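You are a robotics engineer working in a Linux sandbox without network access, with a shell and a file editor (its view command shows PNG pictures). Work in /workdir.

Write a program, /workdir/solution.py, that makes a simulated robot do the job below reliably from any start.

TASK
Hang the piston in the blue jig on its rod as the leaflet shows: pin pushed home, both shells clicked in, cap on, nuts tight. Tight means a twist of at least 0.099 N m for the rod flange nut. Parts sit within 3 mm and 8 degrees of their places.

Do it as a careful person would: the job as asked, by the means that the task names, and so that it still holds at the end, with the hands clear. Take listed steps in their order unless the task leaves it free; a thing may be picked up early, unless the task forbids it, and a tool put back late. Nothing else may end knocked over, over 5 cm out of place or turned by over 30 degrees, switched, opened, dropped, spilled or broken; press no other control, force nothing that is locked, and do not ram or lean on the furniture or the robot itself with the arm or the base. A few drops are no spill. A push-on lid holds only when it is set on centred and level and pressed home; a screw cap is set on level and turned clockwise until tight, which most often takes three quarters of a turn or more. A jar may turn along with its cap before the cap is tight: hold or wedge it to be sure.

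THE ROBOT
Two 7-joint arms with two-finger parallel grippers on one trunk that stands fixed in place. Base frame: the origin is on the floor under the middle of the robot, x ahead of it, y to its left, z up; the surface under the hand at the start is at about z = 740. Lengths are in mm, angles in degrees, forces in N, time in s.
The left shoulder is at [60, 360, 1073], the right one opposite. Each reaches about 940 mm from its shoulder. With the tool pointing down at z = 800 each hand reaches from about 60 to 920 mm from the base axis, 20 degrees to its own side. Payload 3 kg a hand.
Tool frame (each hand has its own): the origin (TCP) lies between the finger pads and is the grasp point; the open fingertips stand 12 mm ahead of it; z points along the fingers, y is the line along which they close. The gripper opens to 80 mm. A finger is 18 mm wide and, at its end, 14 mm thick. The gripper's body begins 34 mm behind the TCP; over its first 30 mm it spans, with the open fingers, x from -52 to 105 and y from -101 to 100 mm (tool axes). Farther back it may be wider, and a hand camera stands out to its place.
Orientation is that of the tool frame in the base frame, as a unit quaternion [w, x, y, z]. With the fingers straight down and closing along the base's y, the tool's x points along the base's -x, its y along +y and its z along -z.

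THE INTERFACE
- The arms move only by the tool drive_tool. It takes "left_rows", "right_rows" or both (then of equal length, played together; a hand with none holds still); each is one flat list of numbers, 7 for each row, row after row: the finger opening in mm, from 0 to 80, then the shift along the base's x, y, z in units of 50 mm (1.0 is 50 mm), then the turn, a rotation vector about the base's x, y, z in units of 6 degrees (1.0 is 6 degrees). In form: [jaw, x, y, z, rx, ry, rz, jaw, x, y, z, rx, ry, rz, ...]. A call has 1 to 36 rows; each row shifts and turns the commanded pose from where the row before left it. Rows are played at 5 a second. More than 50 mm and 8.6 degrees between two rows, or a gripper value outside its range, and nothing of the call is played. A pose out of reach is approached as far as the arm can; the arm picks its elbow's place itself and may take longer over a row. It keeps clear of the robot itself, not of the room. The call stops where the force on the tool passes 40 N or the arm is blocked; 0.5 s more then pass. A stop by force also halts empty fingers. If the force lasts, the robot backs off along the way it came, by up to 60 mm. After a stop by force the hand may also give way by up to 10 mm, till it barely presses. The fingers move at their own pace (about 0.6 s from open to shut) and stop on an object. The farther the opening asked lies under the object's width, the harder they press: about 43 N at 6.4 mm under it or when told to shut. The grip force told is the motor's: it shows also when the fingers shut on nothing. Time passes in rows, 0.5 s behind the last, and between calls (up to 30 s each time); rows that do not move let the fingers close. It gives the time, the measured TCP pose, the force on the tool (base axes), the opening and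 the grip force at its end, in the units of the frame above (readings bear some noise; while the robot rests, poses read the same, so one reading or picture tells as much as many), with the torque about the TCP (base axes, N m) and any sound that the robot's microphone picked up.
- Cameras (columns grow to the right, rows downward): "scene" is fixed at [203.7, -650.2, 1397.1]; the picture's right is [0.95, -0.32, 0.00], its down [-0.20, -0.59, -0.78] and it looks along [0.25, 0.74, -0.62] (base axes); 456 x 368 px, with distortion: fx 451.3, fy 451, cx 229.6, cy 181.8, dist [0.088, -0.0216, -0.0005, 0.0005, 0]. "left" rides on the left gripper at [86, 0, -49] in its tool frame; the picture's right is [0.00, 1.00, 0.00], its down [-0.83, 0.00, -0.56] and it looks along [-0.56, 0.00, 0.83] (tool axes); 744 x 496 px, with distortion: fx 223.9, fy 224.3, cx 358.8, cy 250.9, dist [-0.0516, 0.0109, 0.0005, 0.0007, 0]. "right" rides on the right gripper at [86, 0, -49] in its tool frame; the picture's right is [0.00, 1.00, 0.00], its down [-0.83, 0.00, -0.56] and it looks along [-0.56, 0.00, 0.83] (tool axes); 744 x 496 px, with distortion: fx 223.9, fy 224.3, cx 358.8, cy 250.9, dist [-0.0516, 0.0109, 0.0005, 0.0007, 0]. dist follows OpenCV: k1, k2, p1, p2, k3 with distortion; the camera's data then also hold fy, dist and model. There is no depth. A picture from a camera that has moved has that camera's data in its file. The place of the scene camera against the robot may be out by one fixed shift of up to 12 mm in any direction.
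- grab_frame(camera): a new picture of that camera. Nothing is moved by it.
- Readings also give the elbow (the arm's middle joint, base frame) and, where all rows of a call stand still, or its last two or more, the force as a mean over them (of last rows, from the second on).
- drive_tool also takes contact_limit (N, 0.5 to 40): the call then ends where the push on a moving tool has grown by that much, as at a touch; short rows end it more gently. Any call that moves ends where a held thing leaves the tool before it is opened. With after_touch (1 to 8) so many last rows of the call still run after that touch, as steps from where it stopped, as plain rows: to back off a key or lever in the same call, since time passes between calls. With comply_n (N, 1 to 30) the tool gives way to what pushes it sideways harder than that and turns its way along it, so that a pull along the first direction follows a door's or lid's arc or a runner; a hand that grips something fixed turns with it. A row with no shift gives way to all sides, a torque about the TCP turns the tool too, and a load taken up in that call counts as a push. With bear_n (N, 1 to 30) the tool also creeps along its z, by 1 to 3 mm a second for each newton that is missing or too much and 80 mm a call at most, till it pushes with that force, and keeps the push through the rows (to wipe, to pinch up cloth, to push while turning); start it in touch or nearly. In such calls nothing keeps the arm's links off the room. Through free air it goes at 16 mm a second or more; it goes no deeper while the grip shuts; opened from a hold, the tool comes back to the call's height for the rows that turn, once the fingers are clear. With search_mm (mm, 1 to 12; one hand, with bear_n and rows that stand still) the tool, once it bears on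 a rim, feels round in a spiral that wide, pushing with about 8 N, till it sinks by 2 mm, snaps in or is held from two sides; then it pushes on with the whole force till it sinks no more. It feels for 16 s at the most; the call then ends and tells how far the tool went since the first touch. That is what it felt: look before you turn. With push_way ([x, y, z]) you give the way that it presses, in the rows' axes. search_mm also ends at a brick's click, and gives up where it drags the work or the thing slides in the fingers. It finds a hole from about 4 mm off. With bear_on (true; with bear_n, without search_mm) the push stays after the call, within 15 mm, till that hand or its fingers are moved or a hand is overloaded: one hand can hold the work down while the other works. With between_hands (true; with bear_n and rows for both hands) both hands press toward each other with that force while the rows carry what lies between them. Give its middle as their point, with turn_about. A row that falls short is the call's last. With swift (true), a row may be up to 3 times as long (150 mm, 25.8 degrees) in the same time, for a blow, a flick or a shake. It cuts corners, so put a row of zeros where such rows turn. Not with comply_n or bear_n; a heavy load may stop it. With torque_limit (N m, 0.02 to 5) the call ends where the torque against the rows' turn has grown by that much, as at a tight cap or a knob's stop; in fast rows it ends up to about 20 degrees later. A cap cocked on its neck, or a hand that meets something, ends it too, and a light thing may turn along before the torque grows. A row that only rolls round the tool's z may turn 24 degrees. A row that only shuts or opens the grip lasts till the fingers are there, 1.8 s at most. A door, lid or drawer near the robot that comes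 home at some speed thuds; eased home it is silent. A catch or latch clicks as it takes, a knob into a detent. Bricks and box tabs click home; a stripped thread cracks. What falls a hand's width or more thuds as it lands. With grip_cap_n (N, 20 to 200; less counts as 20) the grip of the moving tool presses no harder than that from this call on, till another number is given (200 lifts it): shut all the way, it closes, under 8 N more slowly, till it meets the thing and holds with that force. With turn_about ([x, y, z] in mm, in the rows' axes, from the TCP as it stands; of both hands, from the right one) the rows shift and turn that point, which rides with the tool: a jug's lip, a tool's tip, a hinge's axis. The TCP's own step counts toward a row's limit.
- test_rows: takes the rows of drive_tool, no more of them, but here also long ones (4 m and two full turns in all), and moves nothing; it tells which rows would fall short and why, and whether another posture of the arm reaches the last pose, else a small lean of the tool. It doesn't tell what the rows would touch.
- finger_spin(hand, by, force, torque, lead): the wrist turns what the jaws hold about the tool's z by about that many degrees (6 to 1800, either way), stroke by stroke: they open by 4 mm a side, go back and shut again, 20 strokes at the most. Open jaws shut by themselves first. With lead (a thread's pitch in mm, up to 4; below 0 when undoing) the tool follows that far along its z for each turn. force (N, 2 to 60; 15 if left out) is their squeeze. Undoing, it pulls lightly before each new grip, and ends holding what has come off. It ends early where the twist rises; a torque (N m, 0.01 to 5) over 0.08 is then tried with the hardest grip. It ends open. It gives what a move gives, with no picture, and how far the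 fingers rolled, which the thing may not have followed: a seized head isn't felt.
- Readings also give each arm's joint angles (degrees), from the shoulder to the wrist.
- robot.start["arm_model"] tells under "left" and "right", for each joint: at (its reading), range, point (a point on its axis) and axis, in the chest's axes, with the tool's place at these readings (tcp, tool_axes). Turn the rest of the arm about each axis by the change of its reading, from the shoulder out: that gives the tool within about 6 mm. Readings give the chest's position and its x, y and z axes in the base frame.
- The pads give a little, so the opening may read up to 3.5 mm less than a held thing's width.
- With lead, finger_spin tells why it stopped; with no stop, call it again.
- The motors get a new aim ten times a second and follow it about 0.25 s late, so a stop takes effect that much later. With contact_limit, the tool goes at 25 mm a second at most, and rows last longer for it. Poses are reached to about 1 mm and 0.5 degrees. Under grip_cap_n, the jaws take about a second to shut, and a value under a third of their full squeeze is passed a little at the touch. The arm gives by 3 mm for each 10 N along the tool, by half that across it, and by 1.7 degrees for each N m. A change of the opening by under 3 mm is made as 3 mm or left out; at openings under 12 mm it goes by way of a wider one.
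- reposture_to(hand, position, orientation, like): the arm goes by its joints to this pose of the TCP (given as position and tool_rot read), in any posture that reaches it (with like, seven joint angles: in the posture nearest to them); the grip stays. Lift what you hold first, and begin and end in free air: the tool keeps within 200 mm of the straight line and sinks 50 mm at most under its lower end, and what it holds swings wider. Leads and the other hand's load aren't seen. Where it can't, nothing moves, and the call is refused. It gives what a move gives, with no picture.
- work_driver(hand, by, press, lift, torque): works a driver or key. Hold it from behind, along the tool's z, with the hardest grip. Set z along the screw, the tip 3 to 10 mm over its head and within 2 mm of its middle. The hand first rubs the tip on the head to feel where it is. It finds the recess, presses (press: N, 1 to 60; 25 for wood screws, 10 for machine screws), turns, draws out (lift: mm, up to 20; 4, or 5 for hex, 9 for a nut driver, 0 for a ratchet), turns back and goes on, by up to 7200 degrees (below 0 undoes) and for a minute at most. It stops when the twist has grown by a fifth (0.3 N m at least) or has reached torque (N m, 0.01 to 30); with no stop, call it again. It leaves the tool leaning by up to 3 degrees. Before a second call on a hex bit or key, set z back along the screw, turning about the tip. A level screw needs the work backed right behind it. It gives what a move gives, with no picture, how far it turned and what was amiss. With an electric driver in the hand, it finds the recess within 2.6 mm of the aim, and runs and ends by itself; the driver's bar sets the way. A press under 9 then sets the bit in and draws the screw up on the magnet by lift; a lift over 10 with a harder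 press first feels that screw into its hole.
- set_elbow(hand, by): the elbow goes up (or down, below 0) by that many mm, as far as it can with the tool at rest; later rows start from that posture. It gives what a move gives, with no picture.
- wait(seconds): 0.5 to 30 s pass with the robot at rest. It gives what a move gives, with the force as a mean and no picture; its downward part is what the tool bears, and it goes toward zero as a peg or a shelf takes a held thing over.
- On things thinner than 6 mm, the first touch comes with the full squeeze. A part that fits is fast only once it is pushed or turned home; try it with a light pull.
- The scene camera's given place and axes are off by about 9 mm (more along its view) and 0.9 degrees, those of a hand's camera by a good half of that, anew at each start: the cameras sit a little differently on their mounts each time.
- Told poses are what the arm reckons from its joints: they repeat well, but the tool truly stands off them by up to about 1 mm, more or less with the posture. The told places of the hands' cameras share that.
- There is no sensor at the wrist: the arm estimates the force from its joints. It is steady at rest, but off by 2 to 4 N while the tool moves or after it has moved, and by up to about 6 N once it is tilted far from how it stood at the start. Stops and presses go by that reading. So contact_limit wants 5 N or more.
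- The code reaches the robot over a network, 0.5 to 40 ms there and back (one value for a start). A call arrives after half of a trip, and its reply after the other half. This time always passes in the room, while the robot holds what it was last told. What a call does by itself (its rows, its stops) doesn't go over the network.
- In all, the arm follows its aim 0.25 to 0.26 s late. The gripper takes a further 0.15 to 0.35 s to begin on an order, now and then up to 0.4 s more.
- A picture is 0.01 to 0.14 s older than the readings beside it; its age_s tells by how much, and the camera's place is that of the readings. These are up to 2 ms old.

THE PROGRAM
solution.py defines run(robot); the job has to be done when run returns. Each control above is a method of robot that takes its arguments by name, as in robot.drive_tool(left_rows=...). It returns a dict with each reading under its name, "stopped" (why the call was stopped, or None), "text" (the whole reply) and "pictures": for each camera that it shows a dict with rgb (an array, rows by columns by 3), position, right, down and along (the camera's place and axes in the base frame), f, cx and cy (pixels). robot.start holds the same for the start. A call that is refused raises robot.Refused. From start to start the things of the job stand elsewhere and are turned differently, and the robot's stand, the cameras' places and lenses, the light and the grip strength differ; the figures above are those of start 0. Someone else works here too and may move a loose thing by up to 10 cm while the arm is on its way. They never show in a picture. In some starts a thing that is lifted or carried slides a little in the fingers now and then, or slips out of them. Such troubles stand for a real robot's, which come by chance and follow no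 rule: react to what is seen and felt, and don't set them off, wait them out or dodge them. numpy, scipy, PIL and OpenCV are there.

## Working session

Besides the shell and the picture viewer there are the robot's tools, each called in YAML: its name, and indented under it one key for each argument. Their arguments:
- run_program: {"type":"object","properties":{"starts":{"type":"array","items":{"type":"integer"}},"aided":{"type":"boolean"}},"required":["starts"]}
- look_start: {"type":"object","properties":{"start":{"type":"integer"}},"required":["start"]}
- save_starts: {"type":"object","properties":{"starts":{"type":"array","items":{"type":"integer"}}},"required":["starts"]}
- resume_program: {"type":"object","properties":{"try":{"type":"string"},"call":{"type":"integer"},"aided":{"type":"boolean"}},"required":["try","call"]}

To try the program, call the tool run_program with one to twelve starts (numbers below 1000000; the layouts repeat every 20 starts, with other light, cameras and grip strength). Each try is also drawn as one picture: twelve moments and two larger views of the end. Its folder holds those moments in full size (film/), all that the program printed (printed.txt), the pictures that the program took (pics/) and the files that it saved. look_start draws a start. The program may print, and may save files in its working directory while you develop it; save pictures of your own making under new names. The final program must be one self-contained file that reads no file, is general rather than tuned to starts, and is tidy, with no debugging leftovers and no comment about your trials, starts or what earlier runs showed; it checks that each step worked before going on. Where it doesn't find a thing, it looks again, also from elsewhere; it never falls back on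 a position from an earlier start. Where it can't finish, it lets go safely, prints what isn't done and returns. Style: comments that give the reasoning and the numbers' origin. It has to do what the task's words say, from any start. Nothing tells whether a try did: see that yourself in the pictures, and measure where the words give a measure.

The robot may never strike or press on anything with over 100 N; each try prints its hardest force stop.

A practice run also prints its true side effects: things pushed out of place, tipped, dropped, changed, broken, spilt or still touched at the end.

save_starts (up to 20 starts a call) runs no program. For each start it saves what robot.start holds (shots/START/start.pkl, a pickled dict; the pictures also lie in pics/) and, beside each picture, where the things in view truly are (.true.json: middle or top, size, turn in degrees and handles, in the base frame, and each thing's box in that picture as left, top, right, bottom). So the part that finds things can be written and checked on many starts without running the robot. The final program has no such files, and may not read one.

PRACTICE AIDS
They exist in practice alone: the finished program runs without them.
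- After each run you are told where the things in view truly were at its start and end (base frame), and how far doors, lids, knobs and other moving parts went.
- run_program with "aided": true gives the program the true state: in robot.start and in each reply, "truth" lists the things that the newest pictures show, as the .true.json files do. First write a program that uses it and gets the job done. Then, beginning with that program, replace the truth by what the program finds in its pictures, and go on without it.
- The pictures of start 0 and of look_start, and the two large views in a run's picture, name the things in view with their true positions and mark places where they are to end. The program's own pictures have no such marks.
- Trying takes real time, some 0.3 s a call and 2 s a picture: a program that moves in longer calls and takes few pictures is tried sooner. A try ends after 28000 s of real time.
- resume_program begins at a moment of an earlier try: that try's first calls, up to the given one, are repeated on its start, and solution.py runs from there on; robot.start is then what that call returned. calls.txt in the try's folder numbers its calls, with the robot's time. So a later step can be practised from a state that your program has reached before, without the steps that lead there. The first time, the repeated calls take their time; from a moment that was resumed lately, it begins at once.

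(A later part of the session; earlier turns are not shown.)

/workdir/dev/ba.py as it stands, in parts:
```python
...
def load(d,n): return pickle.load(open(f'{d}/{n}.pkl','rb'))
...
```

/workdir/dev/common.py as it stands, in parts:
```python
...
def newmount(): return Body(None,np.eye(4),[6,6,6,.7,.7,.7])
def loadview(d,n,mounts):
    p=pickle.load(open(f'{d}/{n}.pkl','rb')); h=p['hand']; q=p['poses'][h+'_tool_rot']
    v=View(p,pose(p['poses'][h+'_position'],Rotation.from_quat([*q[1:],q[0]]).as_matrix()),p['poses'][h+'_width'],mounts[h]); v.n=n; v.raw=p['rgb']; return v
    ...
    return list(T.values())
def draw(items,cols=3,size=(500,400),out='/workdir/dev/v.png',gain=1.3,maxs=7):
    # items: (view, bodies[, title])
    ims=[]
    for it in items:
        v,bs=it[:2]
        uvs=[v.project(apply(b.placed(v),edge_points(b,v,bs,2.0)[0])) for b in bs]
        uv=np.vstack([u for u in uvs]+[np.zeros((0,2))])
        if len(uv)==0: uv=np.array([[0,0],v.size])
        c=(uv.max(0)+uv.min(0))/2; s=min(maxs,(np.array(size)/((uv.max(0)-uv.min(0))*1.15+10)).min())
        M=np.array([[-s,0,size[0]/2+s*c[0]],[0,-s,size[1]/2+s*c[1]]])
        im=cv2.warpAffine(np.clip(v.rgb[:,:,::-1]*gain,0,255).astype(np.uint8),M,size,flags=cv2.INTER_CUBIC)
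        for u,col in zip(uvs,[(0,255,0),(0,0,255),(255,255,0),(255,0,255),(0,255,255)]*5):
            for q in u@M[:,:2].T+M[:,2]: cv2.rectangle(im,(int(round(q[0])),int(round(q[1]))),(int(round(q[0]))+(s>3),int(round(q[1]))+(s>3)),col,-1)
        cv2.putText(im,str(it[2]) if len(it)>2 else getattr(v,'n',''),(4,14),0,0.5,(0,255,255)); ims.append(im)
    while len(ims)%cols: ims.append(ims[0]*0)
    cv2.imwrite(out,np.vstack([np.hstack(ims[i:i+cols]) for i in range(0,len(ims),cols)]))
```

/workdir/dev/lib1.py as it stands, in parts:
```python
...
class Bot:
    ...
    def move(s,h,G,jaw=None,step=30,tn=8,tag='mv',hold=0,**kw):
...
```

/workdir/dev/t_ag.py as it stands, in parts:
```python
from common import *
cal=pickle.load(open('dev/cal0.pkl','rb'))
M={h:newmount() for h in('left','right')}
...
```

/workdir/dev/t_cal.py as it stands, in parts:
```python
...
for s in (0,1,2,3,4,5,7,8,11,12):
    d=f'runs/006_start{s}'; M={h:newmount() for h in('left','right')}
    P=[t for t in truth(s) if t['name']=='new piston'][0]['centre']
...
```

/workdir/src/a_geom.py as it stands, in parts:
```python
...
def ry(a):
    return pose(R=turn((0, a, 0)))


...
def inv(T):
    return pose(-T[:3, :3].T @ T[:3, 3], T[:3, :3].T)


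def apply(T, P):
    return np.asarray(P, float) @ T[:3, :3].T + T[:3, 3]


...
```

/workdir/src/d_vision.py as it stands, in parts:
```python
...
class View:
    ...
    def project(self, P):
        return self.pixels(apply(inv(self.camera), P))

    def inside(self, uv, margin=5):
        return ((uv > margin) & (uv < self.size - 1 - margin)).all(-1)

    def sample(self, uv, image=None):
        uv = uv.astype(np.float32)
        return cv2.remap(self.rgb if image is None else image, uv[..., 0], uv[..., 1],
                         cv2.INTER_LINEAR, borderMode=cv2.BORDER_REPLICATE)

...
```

```bash
cd /workdir
cat > dev/t_mos.py <<'E'
from common import *
cal=pickle.load(open('dev/cal0.pkl','rb'))
ims=[]
for s in map(int,sys.argv[1:]):
    M={h:newmount() for h in('left','right')}
    for h in M: M[h].T=cal[s,h][0]
    J=cal[s,'left'][1][:3,3]
    X,Y=np.meshgrid(np.arange(380,-330,-1.5),np.arange(420,-620,-1.5),indexing='ij')
    P=np.stack([X+J[0],Y+J[1],X*0+740],-1); st=[]
    for n in [a+str(i) for a in 'lr' for i in range(5)]:
        v=loadview(f'runs/006_start{s}',n,M); uv=v.project(P); im=v.sample(uv)
        ok=v.inside(uv)&(uv[...,1]<300)&(apply(inv(v.camera),P)[...,2]>0); im[~ok]=np.nan; st.append(im)
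    im=np.nan_to_num(np.nanmedian(st,0)); im=np.clip(im*1.3,0,255).astype(np.uint8)[:,:,::-1].copy()
    for x in range(-300,400,100): cv2.putText(im,str(x),(0,int((380-x)/1.5)+4),0,0.4,(0,255,255))
    for y in range(-600,500,100): cv2.putText(im,str(y),(int((420-y)/1.5)-8,465),0,0.4,(0,255,255))
    cv2.putText(im,f'{s} {J[:2].round()}',(40,14),0,0.5,(0,255,255)); ims.append(im)
cv2.imwrite('dev/v.png',np.vstack([np.hstack(ims[i:i+2]) for i in range(0,len(ims),2)]))
E
python3 dev/t_mos.py 0 1 2 4 7 12 2>/dev/null
```

```text
(no output)
```

View /workdir/dev/v.png

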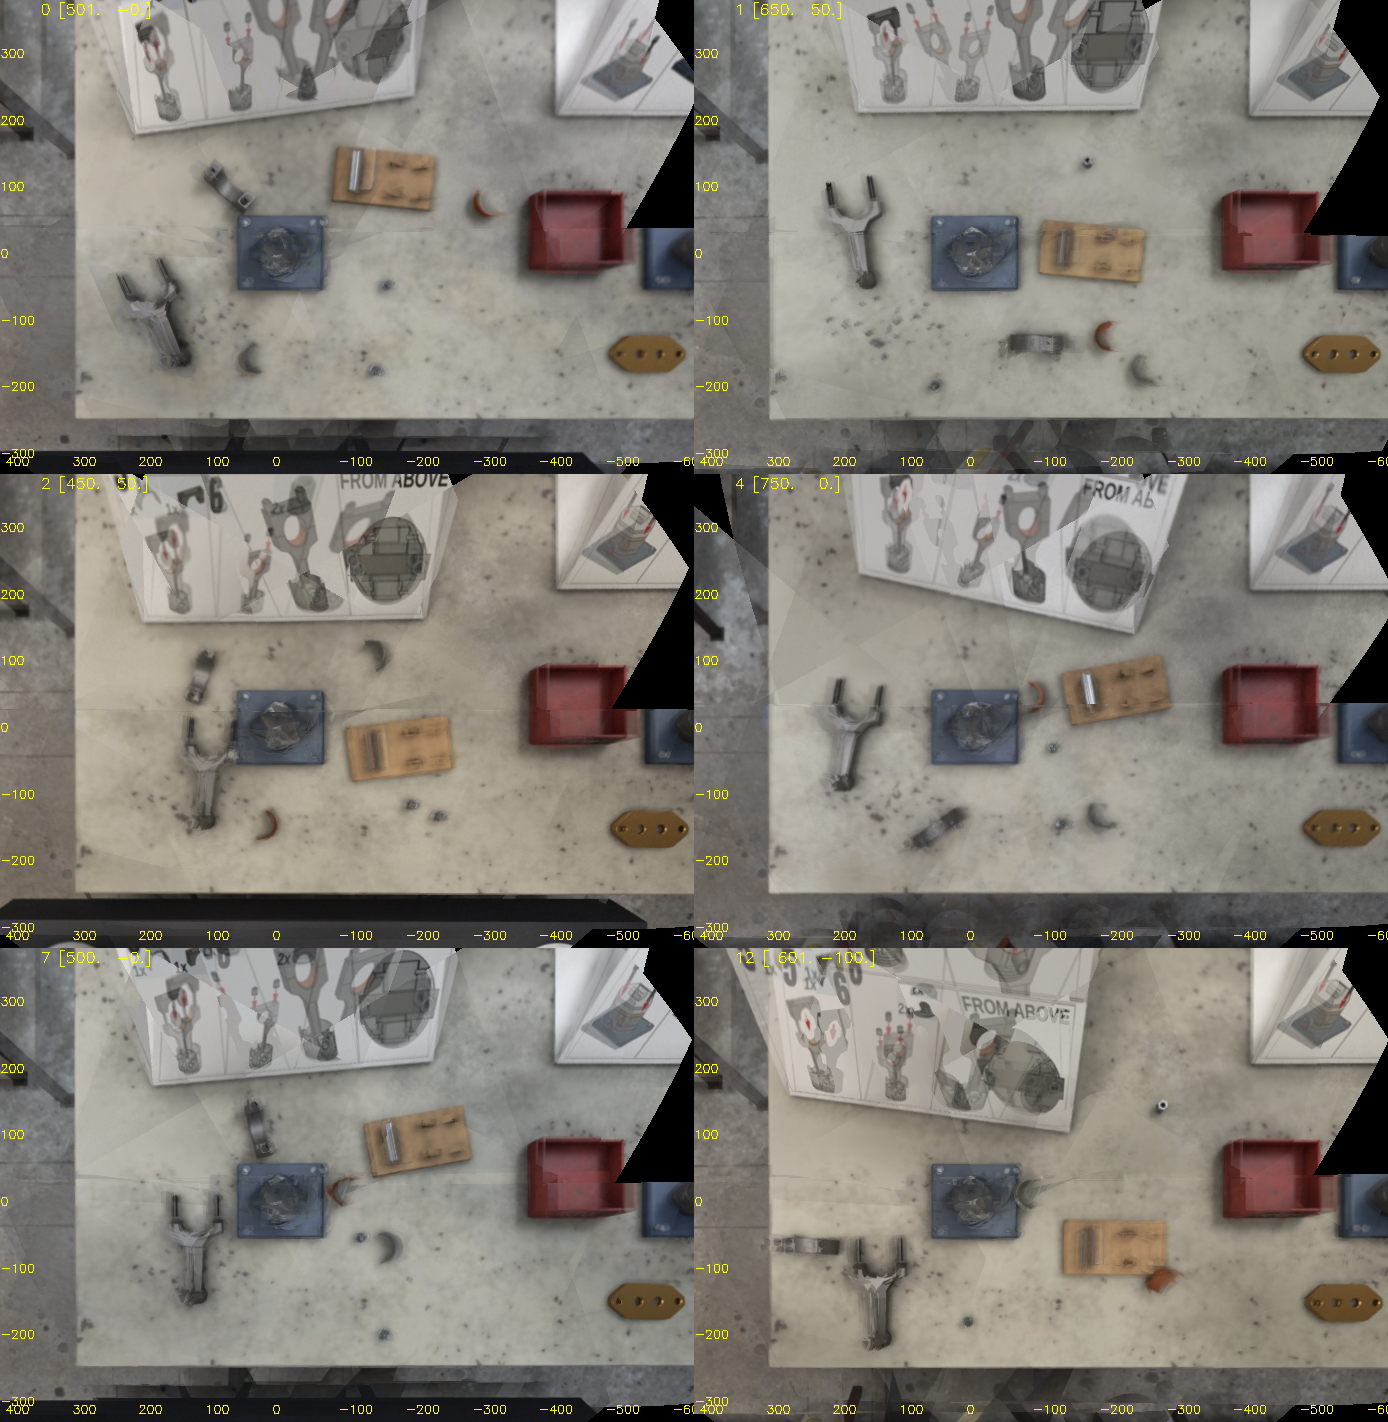

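```bash
cd /workdir && ls -la . src dev && cat src/a_geom.py
```

```text
.:
total 64
drwxr-xr-x  8 agent agent  4096 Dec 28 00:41 .
drwxr-xr-x 22 root  root   4096 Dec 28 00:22 ..
drwxr-xr-x  2 agent agent  4096 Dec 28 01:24 dev
drwxr-xr-x  2 agent agent  4096 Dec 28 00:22 pics
drwxr-xr-x 29 agent agent  4096 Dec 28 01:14 runs
drwxr-xr-x 22 agent agent  4096 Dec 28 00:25 shots
-rw-r--r--  1 agent agent 28504 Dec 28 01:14 solution.py
drwxr-xr-x  2 agent agent  4096 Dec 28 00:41 src
drwxr-xr-x  3 agent agent  4096 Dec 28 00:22 start0

dev:
total 9392
drwxr-xr-x 2 agent agent    4096 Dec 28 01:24 .
drwxr-xr-x 8 agent agent    4096 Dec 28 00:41 ..
-rw-r--r-- 1 agent agent    2551 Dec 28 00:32 ba.py
-rw-r--r-- 1 agent agent     176 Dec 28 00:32 c0.npy
-rw-r--r-- 1 agent agent    6693 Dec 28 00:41 cal0.pkl
-rw-r--r-- 1 agent agent    2005 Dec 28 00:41 common.py
-rw-r--r-- 1 agent agent     554 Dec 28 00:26 e1.py
-rw-r--r-- 1 agent agent    1261 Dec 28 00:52 e10.py
-rw-r--r-- 1 agent agent    1373 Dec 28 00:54 e11.py
-rw-r--r-- 1 agent agent    1730 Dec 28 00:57 e12.py
-rw-r--r-- 1 agent agent     642 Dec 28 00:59 e13.py
-rw-r--r-- 1 agent agent    2326 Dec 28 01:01 e14.py
-rw-r--r-- 1 agent agent    1151 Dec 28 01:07 e15.py
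-rw-r--r-- 1 agent agent     321 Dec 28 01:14 e16.py
-rw-r--r-- 1 agent agent    1313 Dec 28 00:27 e2.py
-rw-r--r-- 1 agent agent    1822 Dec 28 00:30 e3.py
-rw-r--r-- 1 agent agent     933 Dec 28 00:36 e4.py
-rw-r--r-- 1 agent agent     878 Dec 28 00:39 e5.py
-rw-r--r-- 1 agent agent    1098 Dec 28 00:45 e6.py
-rw-r--r-- 1 agent agent     863 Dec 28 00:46 e7.py
-rw-r--r-- 1 agent agent     907 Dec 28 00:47 e8.py
-rw-r--r-- 1 agent agent     701 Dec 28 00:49 e9.py
-rw-r--r-- 1 agent agent     916 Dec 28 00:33 jig.pkl
-rw-r--r-- 1 agent agent    1234 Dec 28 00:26 lay.py
-rw-r--r-- 1 agent agent    2008 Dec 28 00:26 lib0.py
-rw-r--r-- 1 agent agent    5395 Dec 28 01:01 lib1.py
-rw-r--r-- 1 agent agent    2606 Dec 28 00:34 m_brd.py
-rw-r--r-- 1 agent agent    1789 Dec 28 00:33 m_jig.py
-rw-r--r-- 1 agent agent    2242 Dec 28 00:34 m_rod.py
-rw-r--r-- 1 agent agent    3608 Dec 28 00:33 meas.py
-rwxr-xr-x 1 agent agent     119 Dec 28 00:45 mk.sh
-rw-r--r-- 1 agent agent 5640850 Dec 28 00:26 mos.png
-rw-r--r-- 1 agent agent     255 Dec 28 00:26 mos.py
-rw-r--r-- 1 agent agent    1213 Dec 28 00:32 o1.py
-rw-r--r-- 1 agent agent     670 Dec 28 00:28 show.py
-rw-r--r-- 1 agent agent     433 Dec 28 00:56 t_ag.py
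-rw-r--r-- 1 agent agent     946 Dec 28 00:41 t_cal.py
-rw-r--r-- 1 agent agent    1062 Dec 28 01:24 t_mos.py
-rw-r--r-- 1 agent agent 2540284 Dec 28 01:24 v.png
-rw-r--r-- 1 agent agent  733921 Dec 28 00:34 v1.png
-rw-r--r-- 1 agent agent  375986 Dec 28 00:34 v2.png
-rw-r--r-- 1 agent agent  153951 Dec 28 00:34 v3.png

src:
total 40
drwxr-xr-x 2 agent agent 4096 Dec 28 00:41 .
drwxr-xr-x 8 agent agent 4096 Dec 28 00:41 ..
-rw-r--r-- 1 agent agent 6436 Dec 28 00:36 a_geom.py
-rw-r--r-- 1 agent agent 4538 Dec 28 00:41 b_models.py
-rw-r--r-- 1 agent agent 3196 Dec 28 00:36 c_kin.py
-rw-r--r-- 1 agent agent 8618 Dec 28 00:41 d_vision.py
import cv2
import numpy as np
from scipy import ndimage
from scipy.spatial.transform import Rotation

# ---------------------------------------------------------------------------------------------
# Poses: 4 x 4 matrices, mm and degrees
# ---------------------------------------------------------------------------------------------


def turn(vector):
    return Rotation.from_rotvec(np.radians(np.asarray(vector, float))).as_matrix()


def turn_of(R):
    return np.degrees(Rotation.from_matrix(R[:3, :3]).as_rotvec())


def pose(p=(0, 0, 0), R=np.eye(3)):
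    T = np.eye(4)
    T[:3, :3], T[:3, 3] = R[:3, :3], p
    return T


def shift(x, y, z):
    return pose((x, y, z))


def rx(a):
    return pose(R=turn((a, 0, 0)))


def ry(a):
    return pose(R=turn((0, a, 0)))


def rz(a):
    return pose(R=turn((0, 0, a)))


def nudge(v):
    """The pose for a shift v[:3] and a rotation vector v[3:]."""
    return pose(v[:3], turn(v[3:6]))


def squared(M):
    """The rotation nearest to a matrix of rounded axes."""
    u, _, v = np.linalg.svd(np.asarray(M, float))
    return u @ v


def inv(T):
    return pose(-T[:3, :3].T @ T[:3, 3], T[:3, :3].T)


def apply(T, P):
    return np.asarray(P, float) @ T[:3, :3].T + T[:3, 3]


def norm(v):
    return np.linalg.norm(v, axis=-1)


def unit(v):
    return np.asarray(v, float) / np.maximum(norm(v), 1e-9)[..., None]


def angle(u, v):
    return float(np.degrees(np.arccos(np.clip(unit(u) @ unit(v), -1, 1))))


def gap(A, B):
    """Distance and angle between two poses."""
    return float(norm(A[:3, 3] - B[:3, 3])), float(norm(turn_of(inv(A) @ B)))


# ---------------------------------------------------------------------------------------------
# Solids: unions of prisms, with their edges and an exact test of what they hide
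# ---------------------------------------------------------------------------------------------


def arc(r, a0, a1, n, centre=(0, 0)):
    a = np.radians(np.linspace(a0, a1, n))
    return np.c_[r * np.cos(a), r * np.sin(a)] + centre


def circle(r, centre=(0, 0), n=24):
    return arc(r, 0, 360, n + 1, centre)[:-1]


def rect(u0, u1, v0, v1):
    return np.array([[u0, v0], [u1, v0], [u1, v1], [u0, v1]], float)


def mirrored(half):
    """A closed outline from its half at u >= 0."""
    half = np.asarray(half, float)
    other = half[::-1] * (-1, 1)
    return np.vstack([half, other[np.abs(other[:, 0]) > 1e-6]])


class Prism:
    """Closed 2-D loops (an outline, then holes) drawn along one axis from lo to hi.

    The loops' coordinates are (y, z) along x, (x, z) along y and (x, y) along z. A prism that
    is not drawn only hides what lies behind it.
    """

    def __init__(self, axis, lo, hi, *loops, drawn=True):
        self.axis, self.lo, self.hi, self.drawn = axis, lo, hi, drawn
        self.plane = [i for i in range(3) if i != axis]
        self.a = np.vstack(loops).astype(float)
        self.b = np.vstack([np.roll(loop, -1, 0) for loop in loops]).astype(float)
        self.before = np.vstack([np.roll(loop, 1, 0) for loop in loops]).astype(float)

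    def lift(self, flat, level):
        P = np.empty((len(flat), 3))
        P[:, self.plane], P[:, self.axis] = flat, level
        return P

    def edges(self):
        """Ends of all edges, and the normals of the two faces at a smooth one (else zeros)."""
        n1, n2 = (unit(d[:, ::-1] * (1, -1)) for d in (self.a - self.before, self.b - self.a))
        smooth = ((n1 * n2).sum(1) > np.cos(np.radians(24)))[:, None]
        none = np.zeros((2 * len(self.a), 3))
        lo, hi = self.lift(self.a, self.lo), self.lift(self.a, self.hi)
        return (np.vstack([lo, hi, lo]),
                np.vstack([self.lift(self.b, self.lo), self.lift(self.b, self.hi), hi]),
                np.vstack([none, self.lift(n1 * smooth, 0)]),
                np.vstack([none, self.lift(n2 * smooth, 0)]))

    def contains(self, flat):
        a, b = self.a, self.b
        u, v = flat[:, :1], flat[:, 1:]
        spans = (a[:, 1] > v) != (b[:, 1] > v)
        at = a[:, 0] + (v - a[:, 1]) * (b[:, 0] - a[:, 0]) / (b[:, 1] - a[:, 1] + 1e-12)
        return (spans & (at > u)).sum(1) % 2 == 1

    def blocks(self, P, eye):
        """Which of the straight lines from the points P to the eye pass through the prism."""
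        d = eye - P
        d = np.where(np.abs(d) < 1e-9, 1e-9, d)
        box = [self.lift(self.a.min(0)[None], self.lo), self.lift(self.a.max(0)[None], self.hi)]
        ta, tb = (box[0] - P) / d, (box[1] - P) / d
        t0 = np.maximum(np.minimum(ta, tb).max(1) - 1e-6, 0)
        t1 = np.minimum(np.maximum(ta, tb).min(1) + 1e-6, 1)
        out = t0 < t1
        i = np.flatnonzero(out)
        if len(i):
            s = (P[i] + d[i] * t0[i, None])[:, self.plane]
            r = (d[i] * (t1 - t0)[i, None])[:, self.plane]
            e, w = self.b - self.a, self.a - s[:, None]
            det = r[:, :1] * e[:, 1] - r[:, 1:] * e[:, 0] + 1e-15
            on_ray = (w[..., 0] * e[:, 1] - w[..., 1] * e[:, 0]) / det
            on_edge = (w[..., 0] * r[:, 1:] - w[..., 1] * r[:, :1]) / det
            crosses = (on_ray > 0) & (on_ray < 1) & (on_edge >= 0) & (on_edge <= 1)
            out[i] = crosses.any(1) | self.contains(s)
        return out


class Solid:
    def __init__(self, *prisms):
        self.prisms = prisms
        parts = [p.edges() for p in prisms if p.drawn] or [[np.zeros((0, 3))] * 4]
        self.a, self.b, self.n1, self.n2 = (np.vstack(x) for x in zip(*parts))

    def hides(self, P, eye):
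        """P and the eye in the solid's own frame; a point on its surface does not hide itself."""
        P = P + 0.5 * unit(eye - P)
        out = np.zeros(len(P), bool)
        for prism in self.prisms:
            i = np.flatnonzero(~out)
            out[i] = prism.blocks(P[i], eye)
        return out

    def outline(self, eye, step):
        """Points about step apart on the edges seen from the eye: (edge index, share along it)."""
        view = eye - self.a
        shown = (self.n1 * view).sum(1) * (self.n2 * view).sum(1) <= 0
        length = norm(self.b - self.a) * shown
        ends = np.cumsum(length)
        s = np.arange(step / 2, ends[-1], step)
        i = np.searchsorted(ends, s)
        share = 1 - (ends[i] - s) / length[i]
        free = ~self.hides(self.at(i, share), eye)
        return i[free], share[free]

    def at(self, i, share):
        return self.a[i] + (self.b[i] - self.a[i]) * share[:, None]
```

```bash
cd /workdir && cat src/b_models.py src/c_kin.py
```

```text
# ---------------------------------------------------------------------------------------------
# The things of the job. Sizes in mm, measured in close pictures from several sides.
# In each part's frame x runs along its bore and z points up as it is fitted.
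# ---------------------------------------------------------------------------------------------

BORE_HEIGHT = 44.0      # the piston's pin bore over the bench
ROD_LENGTH = 112.0      # small end to big end, centre to centre
SADDLE = 22.5           # radius of the big end's bore, and of the shells' backs
LINING = 20.4           # a shell's inner radius
STUD_Y, STUD_LENGTH = 30.0, 38.5
CAP_HEIGHT, NUT_HEIGHT, PIN_LENGTH = 28.0, 12.0, 56.0
BOSS_FACE = 30.0        # from the piston's axis to the outer faces of its bosses


def jig_solid():
    """Origin on the bench under the piston's axis."""
    post = np.array([[39.7, 10], [49, 10], [49, 151.8], [43, 151.8], [39.7, 147.7]])
    return Solid(Prism(2, 1.5, 10, rect(-55.1, 55.1, -65.1, 65.1)),
                 Prism(0, -8, 8, post), Prism(0, -8, 8, post * (-1, 1)),
                 Prism(2, 10, 18, circle(38.3, n=20), drawn=False))


def piston_solid():
    """Crown down; origin in the middle of the pin bore."""
    boss = np.vstack([arc(14.3, 0, 180, 11), [[-16, -16], [16, -16]]]), circle(9.2, n=20)
    skirt = np.vstack([arc(36, 44.3, 135.7, 9), arc(32.3, 135.7, 44.3, 9)])
    webs = [Prism(2, -16, 14, rect(x - 1.5, x + 1.5, y - 6, y + 6), drawn=False)
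            for x in (-23.5, 23.5) for y in (-20, 20)]
    return Solid(Prism(0, 12, BOSS_FACE, *boss), Prism(0, -BOSS_FACE, -12, *boss),
                 Prism(2, -16, 22, skirt), Prism(2, -16, 22, -skirt),
                 Prism(2, -32, -15, circle(36, n=20), drawn=False), *webs)


def rod_solid():
    """Origin in the small end."""
    top = ROD_LENGTH
    fork = mirrored(np.vstack([arc(SADDLE, -90, 0, 7, (0, top)), [
        [38.5, top], [38.5, top - 20], [21.3, top - 26.7], [11.3, top - 42]]]))
    flange = np.array([[11.3, top - 42], [8.1, 11], [5.6, 12.3], [8.8, top - 42]])
    web = mirrored([[10, top - 42], [7, 11.5]])
    studs = [Prism(2, top, top + STUD_LENGTH - 1, circle(3.8, (0, y), 16))
             for y in (-STUD_Y, STUD_Y)]
    return Solid(Prism(0, -11, 11, fork), Prism(0, -10.7, 10.7, circle(13.5), circle(9.3)),
                 Prism(0, -7, 7, flange), Prism(0, -7, 7, flange * (-1, 1)),
                 Prism(0, -2, 2, web, drawn=False), *studs)


def cap_solid():
    """Origin in the middle of its joint face."""
    side = mirrored(np.vstack([arc(SADDLE, 90, 0, 7), [[38.5, 0], [38.5, CAP_HEIGHT]]]))
    holes = [Prism(2, z - 0.01, z + 0.01, circle(4.7, (0, y), 16))
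             for y in (-STUD_Y, STUD_Y) for z in (0, CAP_HEIGHT)]
    return Solid(Prism(0, -11, 11, side), *holes)


def shell_solid():
    """Origin on its axis, hollow side up."""
    return Solid(Prism(0, -9, 9, np.vstack([arc(SADDLE - 0.1, -179, -1, 13),
                                            arc(LINING, -1, -179, 13)])))


def board_solid():
    """Origin on the bench under its middle; two V cradles for the shells at its -y end."""
    wedge = np.array([[4, 8], [26, 8], [26, 22]])
    return Solid(Prism(2, 0.5, 8, rect(-40, 40, -75, 75)),
                 *[Prism(0, x - 5, x + 5, wedge * (s, 1) + (CRADLE_Y, 0))
                   for x in (-CRADLE_X, CRADLE_X) for s in (-1, 1)])


CRADLE_X, CRADLE_Y = 22.0, -35.0
CRADLE_Z = 32.1         # a shell's axis when its back touches both wedges
JIG, PISTON, ROD, CAP = jig_solid(), piston_solid(), rod_solid(), cap_solid()
SHELL, BOARD = shell_solid(), board_solid()
PIN = Solid(Prism(0, -27.7, 27.7, circle(8.9), circle(5.3)))
# Origin in the middle of the flange's face; the flats that face y are 13 mm apart.
NUT = Solid(Prism(2, 1.5, NUT_HEIGHT, circle(7.4, n=6), circle(3.7, n=16)),
            Prism(2, 0, 1.5, circle(7.6, n=16), circle(3.7, n=16)))


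def finger_outline(opening):
    """One finger's outline in the tool's (y, z)."""
    return np.array([[0, 12.2], [13.6, 12.2], [14.4, -6], [25.5, -22], [25.5, -34],
                     [9.5, -34], [9.5, -21], [17, -21], [7.5, -6], [0, -6]]) + (opening / 2, 0)


def hand_solid(opening, grown=0.0):
    """The fingers and the gripper's body in the tool frame, as things that hide others."""
    finger = finger_outline(opening)
    return Solid(*[Prism(0, -9.3 - grown, 9.3 + grown, finger * (s, 1), drawn=False)
                   for s in (-1, 1)],
                 Prism(2, -100, -33, rect(-25, 25, -104, 104), drawn=False))

# ---------------------------------------------------------------------------------------------
# Arm kinematics, from the arm model that the robot gives at the start
# ---------------------------------------------------------------------------------------------


class Chain:
    """Forward and inverse kinematics of one arm, for many postures at once."""

    def __init__(self, model, chest):
        self.at = np.array(model["at"], float)
        self.lo, self.hi = np.array(model["range"], float).T
        self.points = apply(chest, model["point"])
        self.axes = unit(np.array(model["axis"], float)) @ chest[:3, :3].T
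        self.tool = chest @ pose(model["tcp"], squared(np.array(model["tool_axes"]).T))
        self.cross = np.cross(np.eye(3), self.axes[:, None])

    def forward(self, q):
        """Tool poses, and each joint's point and axis, for postures q (n x 7)."""
        a = np.radians(q - self.at)[:, :, None, None]
        turns = np.eye(3) + np.sin(a) * self.cross + (1 - np.cos(a)) * (self.cross @ self.cross)
        R, p = np.tile(np.eye(3), (len(q), 1, 1)), np.zeros((len(q), 3))
        points, axes = np.empty((2, len(q), 7, 3))
        for j in range(7):
            points[:, j], axes[:, j] = R @ self.points[j] + p, R @ self.axes[j]
            R = R @ turns[:, j]
            p = points[:, j] - R @ self.points[j]
        T = np.tile(np.eye(4), (len(q), 1, 1))
        T[:, :3, :3], T[:, :3, 3] = R @ self.tool[:3, :3], R @ self.tool[:3, 3] + p
        return T, points, axes

    def strain(self, q):
        """How awkward postures are, and its slope: joints near their ends, a straight wrist."""
        u = (2 * q - self.lo - self.hi) / (self.hi - self.lo)
        straight = np.exp(-(q[:, 5] / 20) ** 2)
        cost = (u ** 8).sum(1) * 2 + 0.4 * (u[:, [0, 2, 4]] ** 2).sum(1) + straight
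        slope = 16 * u ** 7
        slope[:, [0, 2, 4]] += 0.8 * u[:, [0, 2, 4]]
        slope *= 2 / (self.hi - self.lo)
        slope[:, 5] -= straight * q[:, 5] / 200
        return cost, slope

    def inverse(self, goals, q, rounds=45, ease=True):
        """Postures for the tool poses, from the seeds q, and which of them get there."""
        q = np.array(q, float)
        for k in range(rounds + 1):
            T, points, axes = self.forward(q)
            spin = Rotation.from_matrix(goals[:, :3, :3] @ T[:, :3, :3].transpose(0, 2, 1))
            # 300 mm of shift weigh as much as one radian: about the length of a link.
            miss = np.c_[(goals[:, :3, 3] - T[:, :3, 3]) / 300, spin.as_rotvec()]
            if k == rounds:
                return q, norm(miss) < 0.004
            Jt = np.concatenate([np.cross(axes, T[:, None, :3, 3] - points) / 300, axes], 2)
            J = Jt.transpose(0, 2, 1)
            free = np.zeros_like(q)
            if ease and k < rounds - 6:
                free = np.clip(-25 * self.strain(q)[1], -0.15, 0.15)
            rest = miss[..., None] - J @ free[..., None]
            step = (Jt @ np.linalg.solve(J @ Jt + 0.002 * np.eye(6), rest))[..., 0] + free
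            step /= np.maximum(1, np.abs(step).max(1, keepdims=True) / 0.4)
            q = np.clip(q + np.degrees(step), self.lo + 5, self.hi - 5)
```

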